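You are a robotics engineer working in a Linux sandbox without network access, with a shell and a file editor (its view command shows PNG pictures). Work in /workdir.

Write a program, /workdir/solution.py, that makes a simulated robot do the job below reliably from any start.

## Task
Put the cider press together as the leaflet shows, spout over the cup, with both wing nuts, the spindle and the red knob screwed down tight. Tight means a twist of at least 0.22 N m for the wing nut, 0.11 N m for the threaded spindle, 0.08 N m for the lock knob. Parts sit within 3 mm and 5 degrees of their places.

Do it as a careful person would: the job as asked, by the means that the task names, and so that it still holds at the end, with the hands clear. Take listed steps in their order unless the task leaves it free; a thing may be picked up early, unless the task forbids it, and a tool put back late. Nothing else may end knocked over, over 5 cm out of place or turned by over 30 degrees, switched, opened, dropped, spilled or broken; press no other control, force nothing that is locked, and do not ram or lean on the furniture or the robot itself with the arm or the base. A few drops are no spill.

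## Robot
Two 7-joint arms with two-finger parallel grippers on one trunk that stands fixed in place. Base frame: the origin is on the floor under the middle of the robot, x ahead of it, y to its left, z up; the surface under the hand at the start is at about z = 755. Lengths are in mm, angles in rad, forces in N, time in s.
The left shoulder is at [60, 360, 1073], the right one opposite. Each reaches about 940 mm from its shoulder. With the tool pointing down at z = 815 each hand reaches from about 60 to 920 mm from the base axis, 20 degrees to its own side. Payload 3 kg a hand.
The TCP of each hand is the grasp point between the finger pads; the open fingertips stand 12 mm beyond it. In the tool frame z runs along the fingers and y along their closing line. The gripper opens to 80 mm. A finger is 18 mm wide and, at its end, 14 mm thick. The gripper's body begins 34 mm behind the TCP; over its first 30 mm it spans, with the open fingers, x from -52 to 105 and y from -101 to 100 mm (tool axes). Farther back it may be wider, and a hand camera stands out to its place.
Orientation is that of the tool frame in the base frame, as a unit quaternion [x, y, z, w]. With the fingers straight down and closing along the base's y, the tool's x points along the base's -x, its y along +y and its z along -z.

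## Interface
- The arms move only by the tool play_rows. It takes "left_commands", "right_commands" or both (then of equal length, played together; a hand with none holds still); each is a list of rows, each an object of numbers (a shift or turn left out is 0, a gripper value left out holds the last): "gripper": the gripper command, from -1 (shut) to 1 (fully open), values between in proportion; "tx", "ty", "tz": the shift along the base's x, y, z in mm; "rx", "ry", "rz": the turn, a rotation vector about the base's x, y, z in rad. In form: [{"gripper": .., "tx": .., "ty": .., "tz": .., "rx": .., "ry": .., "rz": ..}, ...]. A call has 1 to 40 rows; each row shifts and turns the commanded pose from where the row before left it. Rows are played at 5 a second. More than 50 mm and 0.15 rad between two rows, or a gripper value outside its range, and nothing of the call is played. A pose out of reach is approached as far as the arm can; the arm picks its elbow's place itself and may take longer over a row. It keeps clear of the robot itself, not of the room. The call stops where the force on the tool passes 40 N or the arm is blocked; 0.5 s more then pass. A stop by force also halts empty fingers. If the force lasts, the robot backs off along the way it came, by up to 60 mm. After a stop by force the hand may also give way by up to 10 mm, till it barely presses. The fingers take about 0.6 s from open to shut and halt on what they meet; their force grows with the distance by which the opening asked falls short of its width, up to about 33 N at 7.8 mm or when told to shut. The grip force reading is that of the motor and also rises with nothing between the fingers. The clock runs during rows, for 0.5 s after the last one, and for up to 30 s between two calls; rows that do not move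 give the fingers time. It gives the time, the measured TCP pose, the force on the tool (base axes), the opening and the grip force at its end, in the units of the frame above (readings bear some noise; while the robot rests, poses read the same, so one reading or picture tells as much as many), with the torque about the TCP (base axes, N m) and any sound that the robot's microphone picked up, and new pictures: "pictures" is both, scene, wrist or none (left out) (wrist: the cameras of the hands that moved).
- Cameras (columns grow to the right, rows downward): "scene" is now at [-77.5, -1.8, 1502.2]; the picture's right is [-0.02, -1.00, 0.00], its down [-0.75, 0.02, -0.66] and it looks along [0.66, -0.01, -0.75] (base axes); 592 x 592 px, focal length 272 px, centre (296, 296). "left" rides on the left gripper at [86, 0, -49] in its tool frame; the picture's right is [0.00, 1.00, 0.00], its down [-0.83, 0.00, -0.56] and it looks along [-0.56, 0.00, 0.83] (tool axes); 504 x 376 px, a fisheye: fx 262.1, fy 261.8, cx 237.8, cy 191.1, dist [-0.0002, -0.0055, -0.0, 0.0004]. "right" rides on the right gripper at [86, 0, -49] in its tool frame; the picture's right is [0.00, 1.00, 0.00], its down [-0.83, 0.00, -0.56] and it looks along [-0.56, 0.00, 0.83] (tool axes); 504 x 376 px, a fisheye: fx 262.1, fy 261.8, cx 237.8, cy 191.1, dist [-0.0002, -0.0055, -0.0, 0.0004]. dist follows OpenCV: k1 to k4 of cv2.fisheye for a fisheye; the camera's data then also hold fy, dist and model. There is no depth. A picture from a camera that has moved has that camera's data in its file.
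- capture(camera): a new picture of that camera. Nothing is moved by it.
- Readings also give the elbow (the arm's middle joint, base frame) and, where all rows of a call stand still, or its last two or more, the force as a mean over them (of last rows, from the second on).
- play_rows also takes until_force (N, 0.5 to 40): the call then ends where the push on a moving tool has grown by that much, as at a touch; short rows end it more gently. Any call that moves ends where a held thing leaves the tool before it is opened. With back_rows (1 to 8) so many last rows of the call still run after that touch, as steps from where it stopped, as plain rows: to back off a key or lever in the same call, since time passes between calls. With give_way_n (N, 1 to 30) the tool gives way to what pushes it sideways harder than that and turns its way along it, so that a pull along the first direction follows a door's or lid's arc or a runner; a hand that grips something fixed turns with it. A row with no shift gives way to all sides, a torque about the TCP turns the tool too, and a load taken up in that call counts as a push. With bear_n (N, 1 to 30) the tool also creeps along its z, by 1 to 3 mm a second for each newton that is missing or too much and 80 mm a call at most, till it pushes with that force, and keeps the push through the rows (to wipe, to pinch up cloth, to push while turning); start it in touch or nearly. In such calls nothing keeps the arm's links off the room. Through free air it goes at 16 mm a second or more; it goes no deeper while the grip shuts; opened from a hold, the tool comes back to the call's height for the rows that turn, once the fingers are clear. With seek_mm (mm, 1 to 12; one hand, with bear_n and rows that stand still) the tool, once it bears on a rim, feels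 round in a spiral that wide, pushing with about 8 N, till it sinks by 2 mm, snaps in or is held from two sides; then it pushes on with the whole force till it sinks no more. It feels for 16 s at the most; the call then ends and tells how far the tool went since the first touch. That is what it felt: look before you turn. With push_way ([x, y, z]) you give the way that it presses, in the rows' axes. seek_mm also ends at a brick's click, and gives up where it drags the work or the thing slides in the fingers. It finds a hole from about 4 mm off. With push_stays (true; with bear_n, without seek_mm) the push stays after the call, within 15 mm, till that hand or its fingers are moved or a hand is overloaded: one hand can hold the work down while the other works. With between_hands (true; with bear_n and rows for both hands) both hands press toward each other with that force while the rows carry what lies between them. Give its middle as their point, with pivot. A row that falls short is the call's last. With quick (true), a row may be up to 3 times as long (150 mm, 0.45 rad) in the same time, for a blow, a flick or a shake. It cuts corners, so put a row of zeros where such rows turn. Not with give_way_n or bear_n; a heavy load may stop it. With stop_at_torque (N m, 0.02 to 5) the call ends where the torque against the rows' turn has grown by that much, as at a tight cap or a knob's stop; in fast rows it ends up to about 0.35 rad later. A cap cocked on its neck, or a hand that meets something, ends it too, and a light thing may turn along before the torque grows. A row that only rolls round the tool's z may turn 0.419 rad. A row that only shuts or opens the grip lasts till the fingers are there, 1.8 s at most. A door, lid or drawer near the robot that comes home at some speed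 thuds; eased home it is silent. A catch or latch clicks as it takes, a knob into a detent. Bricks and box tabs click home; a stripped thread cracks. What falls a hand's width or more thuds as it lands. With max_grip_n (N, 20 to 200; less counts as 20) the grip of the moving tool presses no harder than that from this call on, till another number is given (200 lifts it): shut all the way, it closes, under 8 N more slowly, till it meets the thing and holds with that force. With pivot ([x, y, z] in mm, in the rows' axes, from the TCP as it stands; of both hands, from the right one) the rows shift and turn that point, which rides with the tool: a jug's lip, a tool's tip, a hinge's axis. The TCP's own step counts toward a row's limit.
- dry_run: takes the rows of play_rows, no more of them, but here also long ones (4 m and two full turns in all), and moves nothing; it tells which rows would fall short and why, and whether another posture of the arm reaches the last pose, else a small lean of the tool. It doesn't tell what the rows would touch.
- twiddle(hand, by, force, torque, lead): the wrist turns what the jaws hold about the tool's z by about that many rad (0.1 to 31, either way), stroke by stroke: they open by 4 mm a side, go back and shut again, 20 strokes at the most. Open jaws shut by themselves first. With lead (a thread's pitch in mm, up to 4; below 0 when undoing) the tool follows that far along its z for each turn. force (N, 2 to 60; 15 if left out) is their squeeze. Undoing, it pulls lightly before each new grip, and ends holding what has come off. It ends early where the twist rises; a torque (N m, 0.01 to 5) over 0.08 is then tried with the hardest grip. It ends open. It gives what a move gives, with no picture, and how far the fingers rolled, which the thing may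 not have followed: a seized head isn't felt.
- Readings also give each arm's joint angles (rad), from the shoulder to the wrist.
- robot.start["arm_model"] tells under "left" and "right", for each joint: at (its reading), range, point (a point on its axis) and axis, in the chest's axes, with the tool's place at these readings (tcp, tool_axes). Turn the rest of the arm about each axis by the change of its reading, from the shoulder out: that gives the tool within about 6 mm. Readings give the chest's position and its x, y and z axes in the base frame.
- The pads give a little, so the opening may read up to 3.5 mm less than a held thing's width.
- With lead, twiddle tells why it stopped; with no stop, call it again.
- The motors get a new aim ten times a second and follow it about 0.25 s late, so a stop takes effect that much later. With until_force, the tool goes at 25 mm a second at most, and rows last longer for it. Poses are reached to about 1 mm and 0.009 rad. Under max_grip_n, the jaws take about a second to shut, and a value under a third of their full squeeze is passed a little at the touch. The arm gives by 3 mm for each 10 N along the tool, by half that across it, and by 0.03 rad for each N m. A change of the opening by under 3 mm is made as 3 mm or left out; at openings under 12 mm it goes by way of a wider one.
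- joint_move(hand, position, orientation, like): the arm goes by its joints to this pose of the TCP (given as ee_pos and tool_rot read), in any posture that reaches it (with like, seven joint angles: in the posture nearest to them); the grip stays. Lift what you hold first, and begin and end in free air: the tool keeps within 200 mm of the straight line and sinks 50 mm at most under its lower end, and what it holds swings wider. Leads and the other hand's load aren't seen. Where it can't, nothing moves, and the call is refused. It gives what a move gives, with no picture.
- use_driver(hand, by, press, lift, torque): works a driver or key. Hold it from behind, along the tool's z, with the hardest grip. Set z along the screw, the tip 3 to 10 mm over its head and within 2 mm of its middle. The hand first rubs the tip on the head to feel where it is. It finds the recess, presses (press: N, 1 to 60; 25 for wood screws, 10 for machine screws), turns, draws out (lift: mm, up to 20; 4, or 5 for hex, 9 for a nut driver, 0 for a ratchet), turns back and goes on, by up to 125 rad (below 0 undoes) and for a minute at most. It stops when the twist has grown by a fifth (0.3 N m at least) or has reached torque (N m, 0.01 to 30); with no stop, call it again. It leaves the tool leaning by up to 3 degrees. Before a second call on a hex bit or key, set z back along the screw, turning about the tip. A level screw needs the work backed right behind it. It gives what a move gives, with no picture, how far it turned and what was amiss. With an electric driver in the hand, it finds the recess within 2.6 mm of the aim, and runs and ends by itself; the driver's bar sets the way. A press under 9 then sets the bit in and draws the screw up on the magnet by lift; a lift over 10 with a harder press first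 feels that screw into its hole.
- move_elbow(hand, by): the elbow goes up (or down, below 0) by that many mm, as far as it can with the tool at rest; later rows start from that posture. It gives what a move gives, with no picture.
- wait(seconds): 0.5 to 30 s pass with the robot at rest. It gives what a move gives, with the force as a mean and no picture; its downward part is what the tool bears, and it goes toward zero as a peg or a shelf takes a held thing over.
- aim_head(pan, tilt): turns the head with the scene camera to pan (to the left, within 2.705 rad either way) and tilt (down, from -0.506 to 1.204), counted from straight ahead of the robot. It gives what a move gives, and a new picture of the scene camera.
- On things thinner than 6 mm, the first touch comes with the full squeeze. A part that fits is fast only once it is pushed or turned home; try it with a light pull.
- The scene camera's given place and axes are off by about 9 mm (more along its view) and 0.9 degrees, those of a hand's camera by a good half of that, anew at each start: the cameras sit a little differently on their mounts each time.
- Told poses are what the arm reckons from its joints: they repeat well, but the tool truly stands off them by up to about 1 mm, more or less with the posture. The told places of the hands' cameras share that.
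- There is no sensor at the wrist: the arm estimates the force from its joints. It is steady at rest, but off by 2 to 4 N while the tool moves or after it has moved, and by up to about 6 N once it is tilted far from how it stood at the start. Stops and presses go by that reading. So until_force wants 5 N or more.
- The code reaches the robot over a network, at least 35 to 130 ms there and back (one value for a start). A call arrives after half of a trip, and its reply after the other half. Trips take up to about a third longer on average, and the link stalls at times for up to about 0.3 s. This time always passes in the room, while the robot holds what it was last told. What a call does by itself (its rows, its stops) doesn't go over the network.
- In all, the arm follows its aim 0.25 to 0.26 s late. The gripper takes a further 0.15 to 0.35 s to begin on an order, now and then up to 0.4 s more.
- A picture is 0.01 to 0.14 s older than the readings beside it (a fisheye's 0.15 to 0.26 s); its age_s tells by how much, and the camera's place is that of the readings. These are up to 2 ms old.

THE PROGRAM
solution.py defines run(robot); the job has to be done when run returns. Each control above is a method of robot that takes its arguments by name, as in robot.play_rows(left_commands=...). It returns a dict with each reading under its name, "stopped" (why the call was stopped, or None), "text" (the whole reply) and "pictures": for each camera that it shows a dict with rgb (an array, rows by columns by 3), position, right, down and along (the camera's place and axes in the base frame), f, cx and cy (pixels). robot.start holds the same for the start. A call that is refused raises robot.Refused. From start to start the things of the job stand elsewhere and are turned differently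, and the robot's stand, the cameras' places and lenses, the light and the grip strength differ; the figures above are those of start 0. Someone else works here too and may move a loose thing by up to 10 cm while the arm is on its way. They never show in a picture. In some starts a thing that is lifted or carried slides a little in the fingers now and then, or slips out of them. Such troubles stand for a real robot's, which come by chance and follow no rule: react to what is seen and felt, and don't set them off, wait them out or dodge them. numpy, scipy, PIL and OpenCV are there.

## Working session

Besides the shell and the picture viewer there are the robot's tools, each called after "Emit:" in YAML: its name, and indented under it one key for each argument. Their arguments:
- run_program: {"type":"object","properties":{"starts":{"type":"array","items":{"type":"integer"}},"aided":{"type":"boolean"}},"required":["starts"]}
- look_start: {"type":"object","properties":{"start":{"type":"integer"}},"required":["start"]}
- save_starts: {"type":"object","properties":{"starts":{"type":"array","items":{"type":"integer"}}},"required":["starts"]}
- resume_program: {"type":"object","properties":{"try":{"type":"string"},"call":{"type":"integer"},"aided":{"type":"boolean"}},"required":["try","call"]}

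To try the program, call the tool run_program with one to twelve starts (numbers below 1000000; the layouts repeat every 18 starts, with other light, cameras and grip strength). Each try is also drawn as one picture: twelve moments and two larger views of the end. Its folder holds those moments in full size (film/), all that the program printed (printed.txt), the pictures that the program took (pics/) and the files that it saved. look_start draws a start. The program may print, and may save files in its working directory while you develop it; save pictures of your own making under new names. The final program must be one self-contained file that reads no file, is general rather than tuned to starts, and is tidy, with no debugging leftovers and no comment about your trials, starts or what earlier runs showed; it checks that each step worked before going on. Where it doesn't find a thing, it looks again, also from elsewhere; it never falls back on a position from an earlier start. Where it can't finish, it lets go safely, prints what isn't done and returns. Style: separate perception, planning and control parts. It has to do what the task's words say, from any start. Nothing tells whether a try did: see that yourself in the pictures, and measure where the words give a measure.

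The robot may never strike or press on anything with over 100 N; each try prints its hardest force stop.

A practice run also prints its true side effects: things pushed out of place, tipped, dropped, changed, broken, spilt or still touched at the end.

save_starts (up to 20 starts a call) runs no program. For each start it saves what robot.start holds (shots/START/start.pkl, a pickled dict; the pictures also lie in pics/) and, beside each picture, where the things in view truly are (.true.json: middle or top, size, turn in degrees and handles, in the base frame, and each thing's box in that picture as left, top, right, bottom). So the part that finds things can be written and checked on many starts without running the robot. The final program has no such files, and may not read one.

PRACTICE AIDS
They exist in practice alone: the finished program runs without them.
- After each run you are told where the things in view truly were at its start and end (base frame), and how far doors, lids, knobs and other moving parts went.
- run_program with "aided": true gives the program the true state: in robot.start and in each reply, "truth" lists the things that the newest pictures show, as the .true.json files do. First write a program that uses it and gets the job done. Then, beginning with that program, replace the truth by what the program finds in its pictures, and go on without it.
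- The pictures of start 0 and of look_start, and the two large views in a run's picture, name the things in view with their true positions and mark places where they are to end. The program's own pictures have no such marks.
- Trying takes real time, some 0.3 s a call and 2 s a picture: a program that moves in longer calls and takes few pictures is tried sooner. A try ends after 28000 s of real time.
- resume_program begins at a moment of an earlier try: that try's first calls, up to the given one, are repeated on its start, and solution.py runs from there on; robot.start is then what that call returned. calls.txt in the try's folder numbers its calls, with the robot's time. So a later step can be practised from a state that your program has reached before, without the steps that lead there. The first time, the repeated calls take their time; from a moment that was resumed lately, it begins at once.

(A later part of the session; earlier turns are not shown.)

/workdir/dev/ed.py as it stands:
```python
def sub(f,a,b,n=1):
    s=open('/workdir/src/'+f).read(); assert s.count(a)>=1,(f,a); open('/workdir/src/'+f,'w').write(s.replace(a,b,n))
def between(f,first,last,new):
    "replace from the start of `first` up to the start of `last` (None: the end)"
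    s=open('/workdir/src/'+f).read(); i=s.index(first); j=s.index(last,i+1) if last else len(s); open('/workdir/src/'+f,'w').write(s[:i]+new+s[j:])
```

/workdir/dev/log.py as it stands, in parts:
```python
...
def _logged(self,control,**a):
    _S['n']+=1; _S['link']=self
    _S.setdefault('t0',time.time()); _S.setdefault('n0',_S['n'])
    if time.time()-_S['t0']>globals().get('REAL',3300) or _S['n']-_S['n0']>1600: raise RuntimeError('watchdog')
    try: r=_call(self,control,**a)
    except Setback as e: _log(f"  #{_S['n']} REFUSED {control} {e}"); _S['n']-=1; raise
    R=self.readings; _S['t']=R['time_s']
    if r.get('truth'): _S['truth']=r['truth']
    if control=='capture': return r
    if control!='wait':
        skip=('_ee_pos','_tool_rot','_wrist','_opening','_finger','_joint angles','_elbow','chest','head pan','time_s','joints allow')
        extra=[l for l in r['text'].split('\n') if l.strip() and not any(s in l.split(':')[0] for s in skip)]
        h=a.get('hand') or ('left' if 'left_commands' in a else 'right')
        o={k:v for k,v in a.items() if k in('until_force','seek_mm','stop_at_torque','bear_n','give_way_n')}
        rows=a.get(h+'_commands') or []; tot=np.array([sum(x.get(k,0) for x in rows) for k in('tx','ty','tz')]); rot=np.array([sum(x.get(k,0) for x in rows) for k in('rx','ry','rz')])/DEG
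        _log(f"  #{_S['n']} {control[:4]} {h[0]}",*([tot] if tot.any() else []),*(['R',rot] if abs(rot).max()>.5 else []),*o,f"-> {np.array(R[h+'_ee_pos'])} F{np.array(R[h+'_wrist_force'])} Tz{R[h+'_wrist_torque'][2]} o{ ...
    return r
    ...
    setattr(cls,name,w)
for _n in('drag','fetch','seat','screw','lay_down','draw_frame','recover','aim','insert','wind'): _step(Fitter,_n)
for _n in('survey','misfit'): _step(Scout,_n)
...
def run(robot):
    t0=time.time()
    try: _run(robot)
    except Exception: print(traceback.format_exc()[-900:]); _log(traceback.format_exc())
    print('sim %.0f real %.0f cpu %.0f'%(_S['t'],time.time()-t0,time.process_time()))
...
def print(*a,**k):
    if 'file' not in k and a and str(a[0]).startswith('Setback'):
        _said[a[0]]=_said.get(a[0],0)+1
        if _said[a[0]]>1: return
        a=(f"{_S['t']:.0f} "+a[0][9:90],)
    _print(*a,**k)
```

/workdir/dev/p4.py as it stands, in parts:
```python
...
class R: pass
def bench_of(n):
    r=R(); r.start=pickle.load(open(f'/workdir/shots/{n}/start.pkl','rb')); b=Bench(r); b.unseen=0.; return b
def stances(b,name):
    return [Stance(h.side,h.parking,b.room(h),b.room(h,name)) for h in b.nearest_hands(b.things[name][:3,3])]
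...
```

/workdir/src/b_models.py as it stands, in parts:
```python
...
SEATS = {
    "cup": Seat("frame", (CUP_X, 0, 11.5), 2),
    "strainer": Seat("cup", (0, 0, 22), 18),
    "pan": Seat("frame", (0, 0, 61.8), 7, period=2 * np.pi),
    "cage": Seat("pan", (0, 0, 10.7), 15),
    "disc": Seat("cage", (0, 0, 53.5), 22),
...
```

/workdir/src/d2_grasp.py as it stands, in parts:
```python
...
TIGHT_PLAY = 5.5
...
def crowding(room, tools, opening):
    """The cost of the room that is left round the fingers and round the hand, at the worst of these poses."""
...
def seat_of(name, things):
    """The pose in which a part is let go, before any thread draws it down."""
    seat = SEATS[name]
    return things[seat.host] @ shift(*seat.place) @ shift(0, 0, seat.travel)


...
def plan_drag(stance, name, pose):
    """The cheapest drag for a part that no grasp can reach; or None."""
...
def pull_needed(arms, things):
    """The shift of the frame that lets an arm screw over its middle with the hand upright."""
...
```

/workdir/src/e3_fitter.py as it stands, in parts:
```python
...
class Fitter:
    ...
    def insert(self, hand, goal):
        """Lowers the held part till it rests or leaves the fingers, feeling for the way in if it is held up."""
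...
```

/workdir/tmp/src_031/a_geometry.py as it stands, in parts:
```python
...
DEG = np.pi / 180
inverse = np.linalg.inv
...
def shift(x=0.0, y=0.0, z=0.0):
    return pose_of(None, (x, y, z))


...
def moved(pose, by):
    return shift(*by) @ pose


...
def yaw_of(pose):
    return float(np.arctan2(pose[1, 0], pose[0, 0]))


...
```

```bash
cd /workdir; cat src/e1_hand.py src/e2_bench.py; cat dev/p4.py
```

```text
# ======================================================================================
# Control: one hand's moves, grip and camera
# ======================================================================================

class Setback(Exception):
    """A step did not work out; it may be tried again."""


def ensure(condition, trouble):
    if not condition:
        raise Setback(trouble)


def unhindered(stopped):
    ensure(not stopped, f"a move was stopped: {stopped}")


class Link:
    """The robot and its newest readings."""

    def __init__(self, robot):
        self.robot, self.readings = robot, dict(robot.start)

    def call(self, control, **arguments):
        try:
            reply = getattr(self.robot, control)(**arguments)
        except self.robot.Refused as refusal:
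            raise Setback(f"{control} was refused: {refusal}") from None
        self.readings.update(reply)
        return reply


@dataclass
class Load:
    """A part in a hand."""
    name: str
    held: np.ndarray
    width: float
    opening: float  # for letting it go
    for_seat: bool
    lay: np.ndarray  # its pose before it was taken
    tries: int = 0

    @property
    def body(self):
        return shape_of(self.name), self.held


class Hand:
    """One arm with its gripper and camera. Its poses agree with the places that its camera is told to have."""

    def __init__(self, link, side):
        self.link, self.side = link, side
        self.arm = Arm(link.robot.start, side)
        self.mount = Mount()
        self.offset = np.zeros(3)
        self.pictured = self.load = None
        self.parking = self.arm.postures(shift(380, 520 * np.sign(self.arm.shoulder[1]), 1130) @ DOWN)[0][0]
        self.note_camera(Picture(link.robot.start["pictures"][side], self.mount), 1.0)

    def reading(self, what):
        return np.array(self.link.readings[f"{self.side}_{what}"], float)

    @property
    def pose(self):
        if self.pictured is not None:
            return self.pictured
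        return pose_of(Rotation.from_quat(self.reading("tool_rot")).as_matrix(), self.reading("ee_pos") + self.offset)

    @property
    def posture(self):
        return self.reading("joint angles")

    @property
    def opening(self):
        return float(self.reading("opening"))

    @property
    def force(self):
        return self.reading("wrist_force")

    @property
    def twist(self):
        """The torque about the upright that resists a clockwise turn."""
        return float(self.reading("wrist_torque")[2])

    @property
    def stroke_left(self):
        """How far the hand may still turn clockwise till a screwing stroke ends."""
        return self.arm.clockwise * (self.arm.stroke_end - self.posture[6])

    @property
    def parked(self):
        return norm(self.pose[:3, 3] - self.arm.tool(self.parking)[:3, 3]) < 20

    def balls(self, posture):
        """Balls (middle, radius) that cover the arm and the hand."""
        hand = carry(self.arm.tool(posture), [(0, -60, -70), (0, 60, -70), (50, 0, -50), (0, 0, -30)])
        return np.r_[np.c_[self.arm.balls(posture), self.arm.BALL_RADII], np.c_[hand, np.full(4, 75.0)]]

    def note_camera(self, picture, weight):
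        self.pictured = picture.tool
        self.offset += weight * (self.pictured[:3, 3] - self.reading("ee_pos") - self.offset)

    def act(self, control, **arguments):
        self.pictured = None
        return self.link.call(control, **arguments)

    def rows(self, steps, opening=None, **options):
        """Plays rows of (shift, rotation vector); gives the reason if they were stopped."""
        rows = [dict(zip(("tx", "ty", "tz", "rx", "ry", "rz"), map(float, step))) for step in steps]
        if opening is not None:
            rows[0]["gripper"] = float(np.clip(2 * opening / WIDE_OPEN - 1, -1, 1))
        for k in range(0, len(rows), 40):
            stopped = self.act("play_rows", **{f"{self.side}_commands": rows[k:k + 40]}, **options)["stopped"]
            if stopped:
                return stopped
        return None

    def line(self, goal, speed=200.0, **options):
        """Moves straight to a pose; gives the reason if it was stopped."""
        step = np.r_[goal[:3, 3] - self.pose[:3, 3], rotation_between(self.pose, goal)]
        count = int(max(norm(step[:3]) / (speed / 5), norm(step[3:]) / 0.13)) + 1
        return self.rows([step / count] * count, **options)

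    def slide(self, by, speed=200.0, **options):
        return self.line(moved(self.pose, by), speed, **options)

    def roll(self, angle, sink=0.0, **options):
        """Turns the upright hand clockwise while it sinks a little."""
        count = int(abs(angle) / 0.4) + 1
        return self.rows([(0, 0, -sink / count, 0, 0, -angle / count)] * count, **options)

    def swing(self, posture, splits=2):
        """Moves by the joints to a posture; gives the reason if it was stopped."""
        goal = self.arm.tool(posture)
        try:
            return self.act("joint_move", hand=self.side, position=(goal[:3, 3] - self.offset).tolist(),
                            orientation=Rotation.from_matrix(goal[:3, :3]).as_quat().tolist(),
                            like=posture.tolist())["stopped"]
        except Setback:
            if not splits:
                raise
        return self.swing((self.posture + posture) / 2, splits - 1) or self.swing(posture, splits - 1)

    def grip(self, opening, **options):
        return self.rows([np.zeros(6)], opening, **options)

    def rest(self, seconds=0.5):
        self.link.call("wait", seconds=seconds)

    def look(self):
        self.rest()
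        picture = Picture(self.link.call("capture", camera=self.side)["pictures"][self.side], self.mount, self.opening)
        self.note_camera(picture, 0.3)
        return picture


# ======================================================================================
# Control: moving about the bench, and looking for things
# ======================================================================================

class Bench:
    """Both hands, and what is known of the things before them."""

    def __init__(self, robot):
        self.link = Link(robot)
        self.hands = {side: Hand(self.link, side) for side in ("right", "left")}
        self.things = {}
        self.press = ["frame"]  # and the parts that sit on it
        self.press_lost = False
        self.unseen = PRESS_HEIGHT  # over the table; up to it there may be things that have not been found

    def other(self, hand):
        return next(other for other in self.hands.values() if other is not hand)

    @property
    def holder(self):
        """The hand that holds a part, if one does."""
        return next((hand for hand in self.hands.values() if hand.load), None)

    def nearest_hands(self, place):
        return sorted(self.hands.values(), key=lambda hand: norm(hand.arm.shoulder - place) + 40 * hand.parked)

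    def room(self, hand, without=None, unseen=0.0):
        """The hand's room while the other arm is parked."""
        other = self.other(hand)
        things = {name: pose for name, pose in self.things.items() if name != without}
        return Room(hand.arm, things, other.balls(other.parking), max(unseen, self.unseen))

    def stances(self, name):
        return [Stance(hand.side, hand.posture, self.room(hand), self.room(hand, name))
                for hand in self.nearest_hands(self.things[name][:3, 3])]

    def travel(self, hand, posture):
        other = self.other(hand)
        room = Room(hand.arm, self.things, other.balls(other.posture), self.unseen)
        path = plan_path(room, hand.posture, posture, hand.opening, hand.load and hand.load.body)
        if path is None:
            hand.arm.shunned.append(posture)
            raise Setback(f"the {hand.side} arm has no free path")
        for waypoint in path:
            unhindered(hand.swing(waypoint))

    def park(self, hand):
        if not hand.parked:
            self.travel(hand, hand.parking)

    def go(self, hand, posture):
        self.park(self.other(hand))
        self.travel(hand, posture)

    def move_press(self, frame):
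        change = frame @ inverse(self.things["frame"])
        for name in self.press:
            self.things[name] = change @ self.things[name]

    def middle(self, name):
        return carry(self.things[name], shape_of(name).middle)


class Scout:
    """Takes the cameras to where they can see, and keeps the bench's knowledge up to date."""

    SEARCH_ORDER = ("pan", "beam", "cage", "wheel", "cup", "disc", "strainer", "knob", "spindle", "nut 1", "nut 2")
    STATIONS = [(x, y, 0) for x in (-110, 110) for y in (-380, -190, 0, 190, 380)]

    def __init__(self, bench):
        self.bench, self.things = bench, bench.things

    def look_round(self, target, distance, count, hands=None, earlier=()):
        """Up to `count` pictures of the target points from different sides, by the nearest hand that can."""
        bench, pictures = self.bench, []
        for hand in hands or bench.nearest_hands(target.mean(0)):
            room = bench.room(hand, unseen=75)
            while len(pictures) < count:
                eyes = [picture.eye for picture in (*earlier, *pictures)]
                views = (plan_view(room, hand.posture, target, far, hand.opening, eyes, bodies_of(self.things))
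                         for far in (distance, max(distance, 300)))
                posture = next((view for view in views if view is not None), None)
                if posture is None:
                    break
                bench.go(hand, posture)
                pictures.append(hand.look())
        return pictures

    def find_board(self):
        link = self.bench.link
        for aim in (None, (0, 0.7), (0.45, 0.8), (-0.45, 0.8), (0, 1.05)):
            reply = link.call("aim_head", pan=aim[0], tilt=aim[1]) if aim else link.robot.start
            pictures = [Picture(reply["pictures"]["scene"], Mount())]
            board, contrast = board_contrast(pictures, (650, 0, TABLE_Z + BOARD_THICK), 450, 15,
                                             np.arange(-40, 41, 8) * DEG)
            if contrast > 0.2:
                return board_contrast(pictures, board[:3, 3], 20, 5, yaw_of(board) + np.arange(-5, 6) * DEG)[0]
        raise Setback("the board is not in sight")

    def survey(self):
        """Finds the board and the frame, sets the hands' cameras by them, and finds the loose parts."""
        bench, things, seen = self.bench, self.things, []
        things["board"] = self.find_board()
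        for hand in bench.hands.values():
            half, middle = (carry(things["board"], [(-20, y * np.sign(hand.arm.shoulder[1]), 0)]) for y in (200, 0))
            pictures = self.look_round(half, 370, 3, [hand])
            pictures += self.look_round(middle, 370, 1, [hand], pictures[-1:])
            ensure(len(pictures) > 1, "the board is out of reach")
            hand.mount.error = np.eye(4)
            board, frame = calibrate(pictures, things["board"])
            ensure(frame.sound, "the frame is not in sight")
            things.update(board=board, stands=board, frame=frame.pose)
            seen += pictures
        for name in self.SEARCH_ORDER:
            match = find_part(name, seen, things, things["board"][:3, 3], (240, 500))
            if match:
                things[name] = match.pose
        bench.unseen = 0.0

    def leads(self, name):
        """Places where a part may be: where it was last known, then what a search further afield turns up."""
        stations = carry(self.things["board"], self.STATIONS)
        if name in self.things:
            last = self.bench.middle(name)
            yield last
            stations = [last, *sorted(stations, key=lambda station: norm(station - last))]
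        for station in stations:
            pictures = self.look_round(station[None], 320, 2)
            match = pictures and find_part(name, pictures, self.things, station, (170, 170))
            if match:
                self.things[name] = match.pose
                yield self.bench.middle(name)

    def locate(self, name):
        """Measures a loose part, and the things next to it, from close by."""
        shape = shape_of(name)
        for place in self.leads(name):
            for _ in range(2):
                target = place + 0.4 * shape.radius * np.array([X, -X, Y, -Y, Z / 4])
                pictures = self.look_round(target, 150 + 1.1 * shape.radius, 2)
                match = pictures and find_part(name, pictures, self.things, place, (120, 120))
                if not match:
                    break
                self.things[name] = match.pose
                if norm(self.bench.middle(name) - place) < 40:
                    self.renew_neighbours(name, pictures)
                    return
                place = self.bench.middle(name)
        raise Setback(f"the {name} is not to be found")

    def renew_neighbours(self, name, pictures):
        bench, things = self.bench, self.things
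        for other in self.SEARCH_ORDER:
            if other == name or other in bench.press or other not in things:
                continue
            if norm(bench.middle(other) - bench.middle(name)) < shape_of(name).radius + shape_of(other).radius + 45:
                match = track(other, pictures, things, (3, 3, 1, 0.05, 0.05, 0.1))
                if not match.sound and match.seen > 0.25:
                    match = find_part(other, pictures, things, bench.middle(other), (120, 120))
                if match and match.sound:
                    things[other] = match.pose

    def measure_press(self, pictures, at):
        match = track_press(pictures, self.things, self.bench.press, at)
        self.bench.press_lost = match.edges < 0.27
        ensure(not self.bench.press_lost, "the press is not where it was")
        self.bench.move_press(match.pose)

    def find_press(self):
        """Searches for the press from high above, with a hand that is free."""
        bench, things = self.bench, self.things
        place, bench.unseen = things["frame"][:3, 3], PRESS_HEIGHT
        hands = [hand for hand in bench.nearest_hands(place) if not hand.load]
        pictures = self.look_round(place[None] + 60 * Z, 380, 3, hands)
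        bench.unseen = 0.0
        ensure(pictures, "the press cannot be looked at")
        views = [View(picture, SHAPES["frame"], things, bench.press) for picture in pictures]
        match = search_frame(views, things["board"], things["frame"])
        if match.edges > 0.2:
            bench.move_press(match.pose)
        self.measure_press(pictures, things["frame"][:3, 3])

    def measure_load(self, hand):
        """Looks at the part in a hand; gives the picture, in which that part hides what is behind it."""
        load, picture = hand.load, hand.look()
        ensure(still_held(hand), f"the {load.name} has slipped out")
        match = find_held(load.name, picture, self.things, load.held)
        if match.edges > 0.2:
            load.held = inverse(picture.tool) @ match.pose
        picture.blockers.append((shape_of(load.name), picture.tool @ load.held))
        return picture

    def misfit(self, name, pictures, depth):
        """Measures a part that has been put on the press; gives how far it is off its seat in mm and in rad."""
        things, seat = self.things, SEATS[name]
        self.measure_press(pictures, self.bench.middle(name))
        if seat.pitch:  # the thread centres the part: what is in doubt is how far down it is, and how it is turned
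            turns = np.arange(6 if kind_of(name) == "nut" else 1) * 30 * DEG
            changes = [shift(0, 0, depth - down) @ turn(Z, angle)
                       for down in np.linspace(0, seat.travel, 4) for angle in turns]
            match = track(name, pictures, things, (0.7, 0.7, 2, 0.02, 0.02, 0.2), changes)
        else:
            match = track(name, pictures, things, (2, 2, 1, 0.05, 0.05, 0.2))
        if not match.sound:
            return np.inf, np.inf
        things[name] = match.pose
        return off_seat(name, things, depth)

    def is_seated(self, name, hand, depth=0.0):
        """Whether a part sits in its place, `depth` down its thread; in doubt it is also seen from elsewhere."""
        expected, pictures = inverse(self.things["frame"]) @ self.things[name], [hand.look()]
        for more in (0, 2):
            self.things[name] = self.things["frame"] @ expected
            pictures += self.look_round(self.bench.middle(name)[None], 190, more, [hand], pictures)
            distance, angle = self.misfit(name, pictures, depth)
            if distance < (2.8 if more else 2.0) and angle < (6 if more else 4.5) * DEG:
                return True
        return False


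def still_held(hand):
    return hand.opening > max(hand.load.width - 12, 0.45 * hand.load.width)
import sys; sys.path.insert(0,'/workdir/dev')
from lib import *
class R: pass
def bench_of(n):
    r=R(); r.start=pickle.load(open(f'/workdir/shots/{n}/start.pkl','rb')); b=Bench(r); b.unseen=0.; return b
def stances(b,name):
    return [Stance(h.side,h.parking,b.room(h),b.room(h,name)) for h in b.nearest_hands(b.things[name][:3,3])]
if __name__=='__main__':
  for n in map(int,sys.argv[1:]):
    b=bench_of(n); T=b.things; T.update(pickle.load(open(f'/workdir/tmp/close{n}.pkl','rb'))[0]); line=[]; t0=time.time()
    T['frame']=moved(T['frame'],pull_needed([h.arm for h in b.hands.values()],T))
    for name in SEATS:
        if name in T:
          for relay in range(3):
            c=choose_grasp(name,T,stances(b,name),[])
            if c is None: line.append(f'{name}:NONE'); break
            st,g,ok=c; slant=abs(g.tool[2,1])>.1
            if not ok or g.cost>10 or slant or len(g.way_out)>1: line.append(f"{name}:{st.side[0]}{'' if ok else ' RELAY'+('any' if len(g.style)>3 else '')}{' slant'*int(slant)}{' way'*(len(g.way_out)>1)} {g.cost:.0f}")
            if ok: break
            h=b.hands[st.side]; s=best_setting(st.emptied,resting_poses(st.emptied,name,T[name],T['board'],[x.arm.shoulder for x in b.hands.values()]),g.held,g.opening,HOVER)
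            T[name]=s.part; sh=shape_of(name); p=s.part; out=unit(p[:3,2]*(1,1,0)+1e-6*X); p=shift(*p[:3,3])@turn(np.cross(Z,out),resting_tilt(sh,p)-tilt_of(p))@shift(*-p[:3,3])@p
            T[name]=moved(p,(T['board'][2,3]-carry(p,sh.hull)[:,2].min())*Z)
        else: line.append(f'{name}:absent')
        T[name]=seat_of(name,T)@shift(0,0,-SEATS[name].travel)
    print(n,'|'.join(line),'%.0fs'%(time.time()-t0),flush=True)
```

```bash
cd /workdir; python3 - <<'E'
import sys; sys.path.insert(0,'dev')
from ed import *
s=open('dev/log.py').read()
s=s.replace("'insert','wind')","'insert','tighten_winged','tighten_round','peek')")
s=s.replace("""q7={R[h+'_joint angles'][6]:.2f}\"""","""q7={R[h+'_joint angles'][6]:.2f}\",*([f\"Q{R[h+'_joint angles']}\"] if control=='joint_move' else [])""")
s=s.replace("print(traceback.format_exc()[-900:])","print(traceback.format_exc()[-350:])")
open('dev/log.py','w').write(s)
E
grep -n "q7=" dev/log.py | cut -c1-330; cat dev/lib.py | head -30; ls tmp/close*.pkl | wc -l
(timeout 560 python3 dev/p4.py 0 1 2 3 4 5 6 7 8 > tmp/p4a.txt 2>&1 &) ; timeout 560 python3 dev/p4.py 9 10 11 12 13 14 15 16 17 > tmp/p4b.txt 2>&1; sleep 5; cat tmp/p4a.txt tmp/p4b.txt
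```

```text
24:        _log(f"  #{_S['n']} {control[:4]} {h[0]}",*([tot] if tot.any() else []),*(['R',rot] if abs(rot).max()>.5 else []),*o,f"-> {np.array(R[h+'_ee_pos'])} F{np.array(R[h+'_wrist_force'])} Tz{R[h+'_wrist_torque'][2]} o{R[h+'_opening']} q7={R[h+'_joint angles'][6]:.2f}",*([f"Q{R[h+'_joint angles']}"] if control=='joint_move' 
import glob,pickle,sys,time,json,os
for _f in sorted(glob.glob('/workdir/src/*.py')):
    exec(compile(open(_f).read(),_f,'exec'))
np.set_printoptions(precision=2,suppress=True,linewidth=200)
def snaps(run):
    return [pickle.load(open(f,'rb')) for f in sorted(glob.glob(glob.glob(f'/workdir/runs/{run}*')[0]+'/snap_*.pkl'))]
def ortho(pic,plane,w,h,s,grid=10):
    "plane: pose; image x = plane x, image up = plane y"
    xs=(np.arange(int(w*s))+.5)/s-w/2; ys=h/2-(np.arange(int(h*s))+.5)/s
    P=np.stack(list(np.meshgrid(xs,ys))+[np.zeros((len(ys),len(xs)))],-1)
    uv=pic.project(carry(plane,P)).astype(np.float32)
    im=cv2.remap(pic.rgb,uv[...,0],uv[...,1],cv2.INTER_CUBIC)[...,::-1].copy()
    im=(255*(im/255.)**.75).astype(np.uint8)
    if grid:
        for x in np.arange(-(w//2//grid)*grid,w/2,grid):
            for y in np.arange(-(h//2//grid)*grid,h/2,grid):
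                cv2.circle(im,(int((x+w/2)*s),int((h/2-y)*s)),1 if (x or y) else 3,(255,255,0),-1)
    return im
def overlay(pic,bodies,sc=3,crop=None,pad=12,size=None,spacing=2.5):
    uvs=[]
    for i,(sh,T) in enumerate(bodies):
        p=visible_edges(sh,T,pic,pic.blockers+[b for j,b in enumerate(bodies) if j!=i],spacing=spacing,most=1500).points
        uvs.append(pic.project(carry(T,p)))
    uv=np.concatenate(uvs) if uvs else np.zeros((0,2))
    x0,y0,x1,y1=0,0,*pic.size
    if crop is not None and len(uvs[crop]):
        x0,y0=np.maximum(uvs[crop].min(0)-pad,0).astype(int); x1,y1=np.minimum(uvs[crop].max(0)+pad,pic.size).astype(int)
    if size: sc=size/max(x1-x0,y1-y0)
    im=cv2.resize(pic.rgb[y0:y1,x0:x1,::-1],None,fx=sc,fy=sc,interpolation=cv2.INTER_CUBIC)
    im=(255*(im/255.)**.75).astype(np.uint8)
15
Traceback (most recent call last):
  File "/workdir/dev/p4.py", line 10, in <module>
    b=bench_of(n); T=b.things; T.update(pickle.load(open(f'/workdir/tmp/close{n}.pkl','rb'))[0]); line=[]; t0=time.time()
                                                    ~~~~^^^^^^^^^^^^^^^^^^^^^^^^^^^^^^^^^^^
FileNotFoundError: [Errno 2] No such file or directory: '/workdir/tmp/close9.pkl'
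```

```bash
cd /workdir; ls tmp/close*.pkl;  timeout 560 python3 dev/p4.py 10 12 13 14 15 16 17 > tmp/p4b.txt 2>&1; cat tmp/p4a.txt tmp/p4b.txt
```

```text
tmp/close0.pkl
tmp/close1.pkl
tmp/close10.pkl
tmp/close12.pkl
tmp/close13.pkl
tmp/close14.pkl
tmp/close15.pkl
tmp/close16.pkl
tmp/close17.pkl
tmp/close2.pkl
tmp/close4.pkl
tmp/close5.pkl
tmp/close6.pkl
tmp/close7.pkl
tmp/close8.pkl
0 nut 1:l slant 12|nut 2:r RELAYany 6|spindle:l slant 10 30s
1 nut 1:r RELAYany 9 26s
2 beam:r slant 7|nut 1:r 12|spindle:r way 13 18s
Traceback (most recent call last):
  File "/workdir/dev/p4.py", line 10, in <module>
    b=bench_of(n); T=b.things; T.update(pickle.load(open(f'/workdir/tmp/close{n}.pkl','rb'))[0]); line=[]; t0=time.time()
                                                    ~~~~^^^^^^^^^^^^^^^^^^^^^^^^^^^^^^^^^^^
FileNotFoundError: [Errno 2] No such file or directory: '/workdir/tmp/close3.pkl'
10 beam:r slant 12|nut 1:r RELAYany 7|spindle:r slant 9 24s
12 nut 1:r RELAYany 7|nut 2:l RELAYany 9 29s
13 nut 2:NONE 24s
14 spindle:NONE 26s
15  22s
16 nut 1:r RELAY 13|nut 2:NONE|spindle:r slant 9 23s
17 nut 1:r 14|spindle:r RELAYany 13|spindle:r 13 26s
```

```bash
cd /workdir; ls tmp/src_031; sed 's#/workdir/src/#/workdir/tmp/src_031/#' dev/lib.py > tmp/lib_old.py; sed "s#from lib import#sys.path.insert(0,'/workdir/tmp'); from lib_old import#" dev/p4.py > tmp/p4old.py; (timeout 500 python3 tmp/p4old.py 13 14 16 17 0 2 > tmp/p4a.txt 2>&1 &) ; timeout 560 python3 dev/p4.py 4 5 6 7 8 > tmp/p4b.txt 2>&1; sleep 30; cat tmp/p4a.txt; echo; cat tmp/p4b.txt; diff tmp/src_031/d2_grasp.py src/d2_grasp.py
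```

```text
a_geometry.py
b_models.py
c0_colour.py
c1_fit.py
c2_board.py
c3_search.py
d1_arm.py
d2_grasp.py
e1_hand.py
e2_bench.py
e3_fitter.py
f_job.py
13 nut 2:NONE 26s
14 spindle:r RELAYany 13 30s
16 nut 1:r RELAY 13|nut 2:NONE|spindle:r slant 9 26s
17 nut 1:r 13|spindle:r RELAYany 13|spindle:r 13 29s
0 nut 1:l slant 12|nut 2:r RELAYany 6|spindle:l slant 10 32s
2 beam:r slant 7|nut 1:r 12|spindle:r way 13 19s

4 nut 1:r RELAYany 7|nut 2:r RELAYany 8|nut 2:l 10|spindle:r 16 31s
5 beam:NONE|spindle:r way 11 21s
6 nut 1:r RELAYany 14|nut 1:l RELAYany 6|nut 1:l 10|spindle:NONE 37s
7 nut 1:r slant 11 20s
8 nut 2:r RELAYany 7|spindle:r slant 16 27s
82,83c82,83
<         firm, edge = (width_of(pinched(shape, held, opening, depth)) for depth in (9, 11.8))
<         if abs(edge - grip.width) < 3.5 and rise < 6:
---
>         firm, edge, beyond = (width_of(pinched(shape, held, opening, depth)) for depth in (9, 11.5, 14))
>         if abs(edge - grip.width) < 3.5 and beyond - edge < 0.8 and rise < 6:
113c113,114
<         points = pinched(shape, inverse(tool) @ pose, opening, 10)
---
>         held = inverse(tool) @ pose
>         points = pinched(shape, held, opening, 10)
114a116
>             narrowest = min(width_of(pinched(shape, shift(*by) @ held, opening, 10)) for by in (4 * X, -4 * X, 1.5 * Z))
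116c118,119
<             yield Grasp(tool, inverse(tool) @ pose, width, opening, cost, (yaw, offset, lean, slant))
---
>             if narrowest > max(width - 0.8, 2):
>                 yield Grasp(tool, held, width, opening, cost, (yaw, offset, lean, slant))
330a334,338
> def strokes_needed(name):
>     """How many strokes take a part down its thread."""
>     return int(np.ceil(2 * np.pi * SEATS[name].travel / SEATS[name].pitch / (0.95 * TURNINGS[kind_of(name)].stroke)))
> 
> 
349a358,364
> 
> 
> def off_seat(name, things, depth=0.0):
>     """How far a part is from sitting `depth` down its thread, in mm and in rad."""
>     off = inverse(seat_of(name, things) @ shift(0, 0, -depth)) @ things[name]
>     middle, period = shape_of(name).middle * Z, SEATS[name].period
>     return norm(carry(off, middle) - middle), max(tilt_of(off), abs(wrapped(yaw_of(off), period)) if period else 0)
```

```bash
cd /workdir; cat src/b_models.py
```

```text
# ======================================================================================
# Models: the parts (origin on the axis at the underside, z up) and the hand
# ======================================================================================

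def ring_of(mesh, count):
    return [mesh.at(turn(Z, k * 2 * np.pi / count)) for k in range(count)]


def arc(x, y, radius, first, last, count):
    return [(x + radius * np.cos(a), y + radius * np.sin(a)) for a in np.linspace(first, last, count)]


POST_Y, SHOULDER_Z, STUD_TOP = 100.0, 190.0, 221.0
BEAM_TOP, BUSH_TOP = 22.0, 29.2
PRESS_HEIGHT = 245.0
CUP_X = -90.2
BOARD_HALF, BOARD_THICK = np.array([135.0, 400.0]), 12.0
TABLE_Z = 755.0
FRAME_ON_BOARD = np.array([35.5, 0.0, 0.0])
STAND_AT, STAND_TOP = (20.0, -185.0), 64.0
PLATE = [(52.5, -51), (52.5, 51), (26, 117), (12, 122), (-12, 122), (-26, 117)]

SHAPES = {
    "board": Shape(box(-135, 135, -400.3, 400.3, -9, -2.2, "board"), spacing=20),
    "stands": Shape(
        *[tube(6.6, 13.8, low, high, "board", 16).at(shift(*STAND_AT)) for low, high in ((0, 10.5), (56, STAND_TOP))],
        box(31, 38.6, -190.7, -179.3, 0, STAND_TOP - 0.1, "board"),
        tube(21.2, 23.5, 0, 20, "board").at(shift(-85, 255)),
        *[rod(2.8, 0, 8, "board", 12).at(shift(x, y)) for x, y in ((-85, -120), (-85, -200), (-95, -290))]),
    "frame": Shape(
        prism(PLATE + [(-x, -y) for x, y in PLATE], 0, 10.9, "paint"),
        prism([(-45, -32.8), (-45, 32.8), (-105, 32.8), (-114.4, 30.5), (-121, 23.7), (-122.9, 14.1), (-122.9, -3),
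               (-120, -15.3), (-112.9, -24.9), (-103.3, -31.2), (-92, -32.8)], 0, 10.4, "paint"),
        tube(26.7, 30.1, 5.1, 14.9, "paint").at(shift(CUP_X)),
        lathe([(0, 5), (42.5, 5), (28, 29), (28, 56), (54.2, 56), (54.2, 67.5), (0, 67.5)], "paint", 32),
        box(-20.6, 20.6, -20.6, 20.6, 67, 67.6, "paint"),
        *ring_of(rod(12.7, 5, 19.8, "paint", 16).at(shift(0, POST_Y)), 2),
        *ring_of(lathe([(0, 15), (6.8, 15), (6.8, SHOULDER_Z), (3.7, SHOULDER_Z), (3.7, STUD_TOP), (0, STUD_TOP)],
                       "steel", 16).at(shift(0, POST_Y)), 2)),
    "cup": Shape(
        lathe([(0, 0), (22.5, 0), (25, 2.5), (25, 39.9), (21.5, 39.9), (21.5, 4.6), (0, 4.6)], "enamel", 32),
        spacing=3),
    "strainer": Shape(
        lathe([(0, 0), (5.8, 1), (13, 6), (20, 18), (27.7, 18), (27.7, 26.1), (20.2, 26.1), (19, 18), (12, 7.5),
               (0, 3)], "steel", 32), spacing=2.5),
    "pan": Shape(
        lathe([(0, 7.3), (59.8, 7.3), (59.8, 25.3), (56.3, 25.3), (56.3, 10.4), (0, 10.4)], "steel", 32),
        box(-20, 20, -20, 20, 0, 7.5, "steel"),
        box(-87.1, -55, -11.2, 11.2, 7.3, 9, "steel"),
        *[box(-87.1, -58, y - 0.6, y + 0.6, 9, 25.3, "steel") for y in (-10.6, 10.6)],
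        *ring_of(box(47, 53, -2.8, 2.8, 9.9, 16, "steel").at(turn(Z, 45 * DEG)), 4)),
    "cage": Shape(
        lathe([(0, 0), (44.7, 0), (45.5, 74.8), (38.4, 74.8), (38.4, 51.3), (0, 51.3)], "oak", 32),
        *[tube(44, 45.9, low, low + 8.8, "iron", 32) for low in (9.5, 54.6)]),
    "disc": Shape(
        rod(36.8, 0, 10, "beech", 32),
        lathe([(0, 9), (16.8, 9), (16.8, 10.6), (12.8, 12.3), (12.8, 36), (0, 36)], "iron"), spacing=3),
    "beam": Shape(
        box(-17.9, 17.9, -121.9, 121.9, 0, BEAM_TOP, "beech"),
        tube(6.3, 14.6, 21, BUSH_TOP, "brass"),
        *ring_of(rod(5.0, 21, BEAM_TOP + 0.1, "iron", 16).at(shift(0, POST_Y)), 2)),
    "nut": Shape(
        tube(4.3, 8, 0, 10.6, "brass", 16),
        *ring_of(prism([(7.4, 2.3), (12.5, 2.3), (20.5, 12.1), (19.9, 18.1), (17.4, 20.8), (12.1, 19.5), (7.4, 10.3)],
                       -1.2, 1.2, "brass").at(turn(X, 90 * DEG)), 2), spacing=1.6),
    "spindle": Shape(
        lathe([(0, 0), (3.5, 0), (5.3, 2.1), (5.3, 60.5), (0, 60.5)], "thread", 16),
        lathe([(0, 60.2), (13, 60.2), (13, 78.2), (4.6, 78.2), (4.6, 90), (3.2, 90), (3.2, 99.5), (0, 99.5)],
              "nickel", 16), spacing=2.2),
    "wheel": Shape(
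        lathe(arc(41.9, 5.9, 5.9, -np.pi, np.pi, 11), "iron", 32),
        tube(5.5, 12.8, 0, 11.8, "iron"),
        *ring_of(box(8, 40, -3.2, 3.2, 2.5, 9.3, "iron"), 3), spacing=3),
    "knob": Shape(
        lathe([(0, 0), (8.5, 0), (8.5, 12.4), (11.5, 12.4), (14.9, 14), (14.9, 24.3), (12.8, 27.3), (7, 29.3), (0, 30)],
              "red"), spacing=2),
}

# The turn about z after which a part looks the same again (0: any turn).
PERIODS = {"board": 2 * np.pi, "frame": 2 * np.pi, "pan": 2 * np.pi, "beam": np.pi, "nut": np.pi,
           "wheel": 2 * np.pi / 3}


@dataclass
class Seat:
    """Where a part belongs on its host."""
    host: str
    place: tuple
    lead_in: float  # how far the part slides in after it has first met the press
    period: float = 0.0  # of the turns about z at which it fits (0: at any)
    pitch: float = 0.0  # of its thread, if it is screwed on
    travel: float = 0.0  # how far the thread then draws it down
    hidden: bool = False  # from the hand's camera by the part itself


# In the leaflet's order.
SEATS = {
    "cup": Seat("frame", (CUP_X, 0, 11.5), 2),
    "strainer": Seat("cup", (0, 0, 22), 18),
    "pan": Seat("frame", (0, 0, 61.8), 7, period=2 * np.pi),
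    "cage": Seat("pan", (0, 0, 10.7), 15),
    "disc": Seat("cage", (0, 0, 53.5), 22),
    "beam": Seat("frame", (0, 0, SHOULDER_Z), 31, period=np.pi, hidden=True),
    "nut 1": Seat("frame", (0, -POST_Y, SHOULDER_Z + BEAM_TOP), 1.5, pitch=1.25, travel=7.5),
    "nut 2": Seat("frame", (0, POST_Y, SHOULDER_Z + BEAM_TOP), 1.5, pitch=1.25, travel=7.5),
    "spindle": Seat("beam", (0, 0, -25), 45, pitch=1.75, travel=10),
    "wheel": Seat("beam", (0, 0, 53.2), 21),
    "knob": Seat("beam", (0, 0, 66.2), 2, pitch=1.25, travel=7.4),
}


@dataclass
class Grip:
    """A way to hold a part: the pads meet it about `contact`, closing along an axis that `spins` turn about z."""
    contact: tuple
    closing: np.ndarray
    width: float
    spins: tuple  # in degrees, as are the next two
    give: float  # how far a spin may be altered to make the closing axis level
    most_lean: int  # of the fingers from the part's axis, about the closing axis
    inset: float = 5.0  # of the contact beyond the TCP
    play: float = 15.0  # added to the width for going on and off


ROUND = tuple(range(0, 180, 15))
GRIPS = {
    "frame": Grip((CUP_X, 0, 6), Y, 65.6, (0,), 0, 30, 5, 13),
    "cup": Grip((0, 0, 26), Y, 50, ROUND, 90, 90),
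    "strainer": Grip((0, 0, 22.5), Y, 55.4, ROUND, 90, 90, 6),
    "pan": Grip((58, 0, 19), X, 4.5, (0, 20, -20, 70, -70, 90, -90, 110, -110, 118, -118, 153, -153), 0, 20, 6, 18),
    "cage": Grip((42, 0, 63), X, 7.5, tuple(range(0, 360, 15)), 90, 30, 4, 19),
    "disc": Grip((0, 0, 27), Y, 25.6, ROUND, 90, 70),
    "beam": Grip((0, 0, 11), X, 35.8, (0,), 0, 40, 3),
    "nut": Grip((0, 0, 14.5), X, 40.5, (0,), 35, 120, 4, 11),
    "spindle": Grip((0, 0, 69), Y, 26, ROUND, 90, 110, 3),
    "wheel": Grip((17.5, 0, 6), X, 60.6, (0, 120, 240), 0, 20, 7, 10),
    "knob": Grip((0, 0, 19.5), Y, 29.8, ROUND, 90, 110, 4),
}


@dataclass
class Turning:
    """How the fingers screw a part down from above."""
    height: float  # of the TCP over the part's underside
    width: float
    opening: float  # for turning back
    stroke: float


TURNINGS = {
    "nut": Turning(16, 16, 50, np.pi),
    "spindle": Turning(75, 26, 36, 4.6),
    "knob": Turning(23, 29.8, 40, 4.6),
}


def kind_of(name):
    return name.split()[0]


def shape_of(name):
    return SHAPES[kind_of(name)]


CAMERA_ON_TOOL = pose_of(Rotation.from_rotvec([-0.4677, -0.4679, 1.5199]).as_matrix(), (86, 0, -49))
WIDE_OPEN = 80.0


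def hand_boxes(opening):
    """The hand as boxes (low corner, high corner) in the tool frame; the first four are the fingers."""
    y = opening / 2
    return np.array([
        [(-9, y, -7), (9, y + 14, 12)], [(-9, -y - 14, -7), (9, -y, 12)],
        [(-10.5, y + 5, -34), (10.5, y + 25, -7)], [(-10.5, -y - 25, -34), (10.5, -y - 5, -7)],
        [(-20.5, -102, -50), (20.5, 102, -34)], [(-25, -102, -68), (25, 102, -50)], [(-30, -102, -150), (30, 102, -68)],
        [(-52, -19, -92), (-25, 19, -48)], [(72, -15, -76), (106, 15, -39)], [(25, -6, -92), (76, 6, -56)],
        [(-44, -44, -200), (44, 44, -90)]], float)


def finger_shape(opening):
    """What the hand's camera sees of the fingers."""
    side = turn(Z, 90 * DEG) @ turn(X, 90 * DEG)
    finger = [box(-9, 9, 0, 8.9, -5.4, 9.8, "pad"),
              prism([(8.9, -5.4), (14, -5.4), (13.8, 9.2), (8.9, 9.2)], -9.5, 9.5, "hand").at(side),
              prism([(8.9, -5.4), (15.5, -20.1), (24, -20.1), (14, -5.4)], -10, 10, "hand").at(side)]
    return Shape(*[m for mesh in finger for m in ring_of(mesh.at(shift(0, opening / 2)), 2)], spacing=10)


def hand_shape(opening):
    """What hides things from the hand's camera."""
    y = opening / 2
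    finger = [box(-9.8, 9.8, y - 0.3, y + 15, -6.3, 11, "hand"), box(-11, 11, y + 7, y + 27, -36, -6, "hand")]
    return Shape(*[m for mesh in finger for m in ring_of(mesh, 2)], box(-24, 24, -103, 103, -100, -32, "hand"),
                 spacing=30)
```

```bash
cd /workdir; for n in 14 6 17 16; do echo "-- $n"; grep -h "GRASP\|SETBACK\|== drag\|== lay" runs/031_start$n/log.txt | grep -n -i "spindle\|nut\|drag\|SETB" | cut -c1-170 | head -14; done; ls runs | tail -20
```

```text
-- 14
2:  94.1 SETBACK the cup has moved
9: 334.0 SETBACK the press is not where it was
10: 362.6 SETBACK the press is not where it was
11: 391.2 SETBACK the press is not where it was
14: 452.0 SETBACK the fingers met something on the way to the beam
16: 468.2 SETBACK the beam has moved
18: 499.4 SETBACK the press is not where it was
19: 529.1 SETBACK the press is not where it was
20: 558.8 SETBACK the press is not where it was
23: 614.2 SETBACK the beam has moved
25: 630.9 SETBACK the beam has moved
27: 646.4 SETBACK the beam has moved
29: 663.1 SETBACK the beam has moved
31: 682.4 SETBACK the beam has moved
-- 6
5: 222.3 SETBACK the cage has moved
9: 371.0 GRASP nut 1 right seat=False cost8.1 [ 3.3 13.9  0.   0. ] w24.8 o35.8 out[[0.0, 0.0, 73.0]] 5.3s
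10: 391.2 SETBACK a move was stopped: stopped in row 1 (right hand): the force on the tool passed its limit at 40 N (the readings are from after the stop); the commanded 
11: 406.1 GRASP nut 1 right seat=False cost11.6 [  6.6 -19.2   0.    0. ] w7.3 o18.3 out[[0.0, 0.0, 73.0]] 4.1s
12: 425.1 SETBACK the fingers missed the nut 1
13: 436.4 GRASP nut 1 None 4.6s
14: 436.4 == drag nut 1 (call 301)
15: 492.7 GRASP nut 1 None 4.0s
16: 492.7 == drag nut 1 (call 328)
17: 553.8 GRASP nut 1 right seat=True cost6.8 [-20   1   0] w41.0 o51.5 out[[0.0, 0.0, 73.0]] 0.6s
18: 705.5 GRASP nut 2 right seat=True cost8.1 [90  0  0] w39.8 o51.5 out[[0.0, 0.0, 73.0]] 1.0s
19: 736.3 SETBACK the nut 2 has slipped out
20: 874.0 SETBACK the nut 2 is not to be found
21:1008.1 SETBACK the nut 2 is not to be found
-- 17
7: 314.9 SETBACK the press is not where it was
8: 344.7 SETBACK the press is not where it was
9: 375.7 SETBACK the press is not where it was
11: 409.6 SETBACK a move was stopped: stopped (right hand): the force on the tool passed its limit at 40 N (the readings are from after the stop); the commanded pose is n
13: 415.3 SETBACK a move was stopped: stopped (right hand): the force on the tool passed its limit at 40 N (the readings are from after the stop); the commanded pose is n
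16: 458.2 SETBACK the beam has moved
18: 485.2 SETBACK the beam has moved
22: 561.1 SETBACK a move was stopped: stopped in row 4 (left hand): the held thing left the tool; the commanded pose is now the measured one
24: 578.2 SETBACK the beam has moved
26: 599.0 SETBACK the beam has moved
28: 616.6 SETBACK the beam has moved
30: 635.5 SETBACK the beam has moved
32: 653.2 SETBACK the beam has moved
34: 672.4 SETBACK the beam has moved
-- 16
1:  91.4 GRASP nut 2 None 3.3s
2:  91.4 == drag nut 2 (call 34)
3: 133.6 GRASP nut 2 None 5.6s
4: 133.6 == drag nut 2 (call 56)
5: 177.2 GRASP nut 2 right seat=False cost8.6 [ 3.1 19.2 15.   0. ] w11.0 o22.0 out[[0.0, 0.0, 73.0]] 3.1s
6: 196.3 == lay_down nut 2 (call 90)
13: 492.8 SETBACK the fingers missed the beam
15: 521.0 SETBACK the press is not where it was
16: 552.7 SETBACK the press is not where it was
17: 582.8 SETBACK the press is not where it was
20: 656.9 SETBACK the beam has moved
22: 688.5 SETBACK the press is not where it was
23: 720.0 SETBACK the press is not where it was
24: 753.6 SETBACK the press is not where it was
024_start5
025_start11
026_start11
027_start13
027_start16
028_start11
029_start11
030_start11
031_start0
031_start1
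031_start10
031_start13
031_start14
031_start16
031_start17
031_start2
031_start3
031_start4
031_start6
031_start9
```

```bash
cd /workdir; cat > tmp/t8.py <<'E'
import sys; sys.path.insert(0,'/workdir/dev')
from p4 import *
n=int(sys.argv[1]); name=sys.argv[2]
b=bench_of(n); T=b.things; T.update(pickle.load(open(f'/workdir/tmp/close{n}.pkl','rb'))[0])
T['frame']=moved(T['frame'],pull_needed([h.arm for h in b.hands.values()],T))
for k in SEATS:
    if k==name: break
    T[k]=seat_of(k,T)@shift(0,0,-SEATS[k].travel)
p=inverse(T['frame'])@T[name]
print(n,name,'in frame',p[:3,3],'axis',p[:3,2],'base',T[name][:3,3],'frame',T['frame'][:3,3],yaw_of(T['frame'])/DEG)
for st in stances(b,name):
    for f in (proper_grasps,slanted_grasps,any_grasps):
        gs=list(f(st.room,name,T[name])); ok=[g for g in gs if np.isfinite(crowding(st.room,[g.tool],g.width+TIGHT_PLAY))]
        print(st.side,f.__name__,len(gs),len(ok))
    d=plan_drag(st,name,T[name]); print('drag',d and (d.way,d.cost))
E
python3 tmp/t8.py 14 spindle & python3 tmp/t8.py 6 spindle; wait; python3 tmp/t8.py 5 beam
```

```text
14 spindle in frame [  -6.12 -122.27   17.83] axis [ 0.47 -0.88 -0.05] base [ 693.56 -190.89  783.94] frame [699.98 -68.64 766.13] -0.13878179876540656
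right proper_grasps 16 0
right slanted_grasps 48 0
right any_grasps 302 1
drag (array([ 53.13, -14.24,   0.  ]), np.float64(-11.117011900349729))
left proper_grasps 16 0
left slanted_grasps 48 0
left any_grasps 302 1
drag None
6 spindle in frame [ -49.42 -198.95    6.24] axis [0.54 0.83 0.12] base [ 701.56 -317.3   771.67] frame [ 751.67 -118.52  765.47] -0.19666445184520337
right proper_grasps 18 0
right slanted_grasps 56 0
right any_grasps 248 0
drag (array([-53.13,  14.24,   0.  ]), np.float64(-7.002368016536708))
left proper_grasps 18 0
left slanted_grasps 56 0
left any_grasps 248 0
drag None
5 beam in frame [ 112.43 -289.54    6.42] axis [0. 0. 1.] base [ 871.71 -241.17  772.55] frame [759.55  48.47 766.14] -0.05280988647062755
right proper_grasps 18 10
right slanted_grasps 72 6
right any_grasps 164 66
drag None
left proper_grasps 18 10
left slanted_grasps 72 6
left any_grasps 164 66
drag None
```

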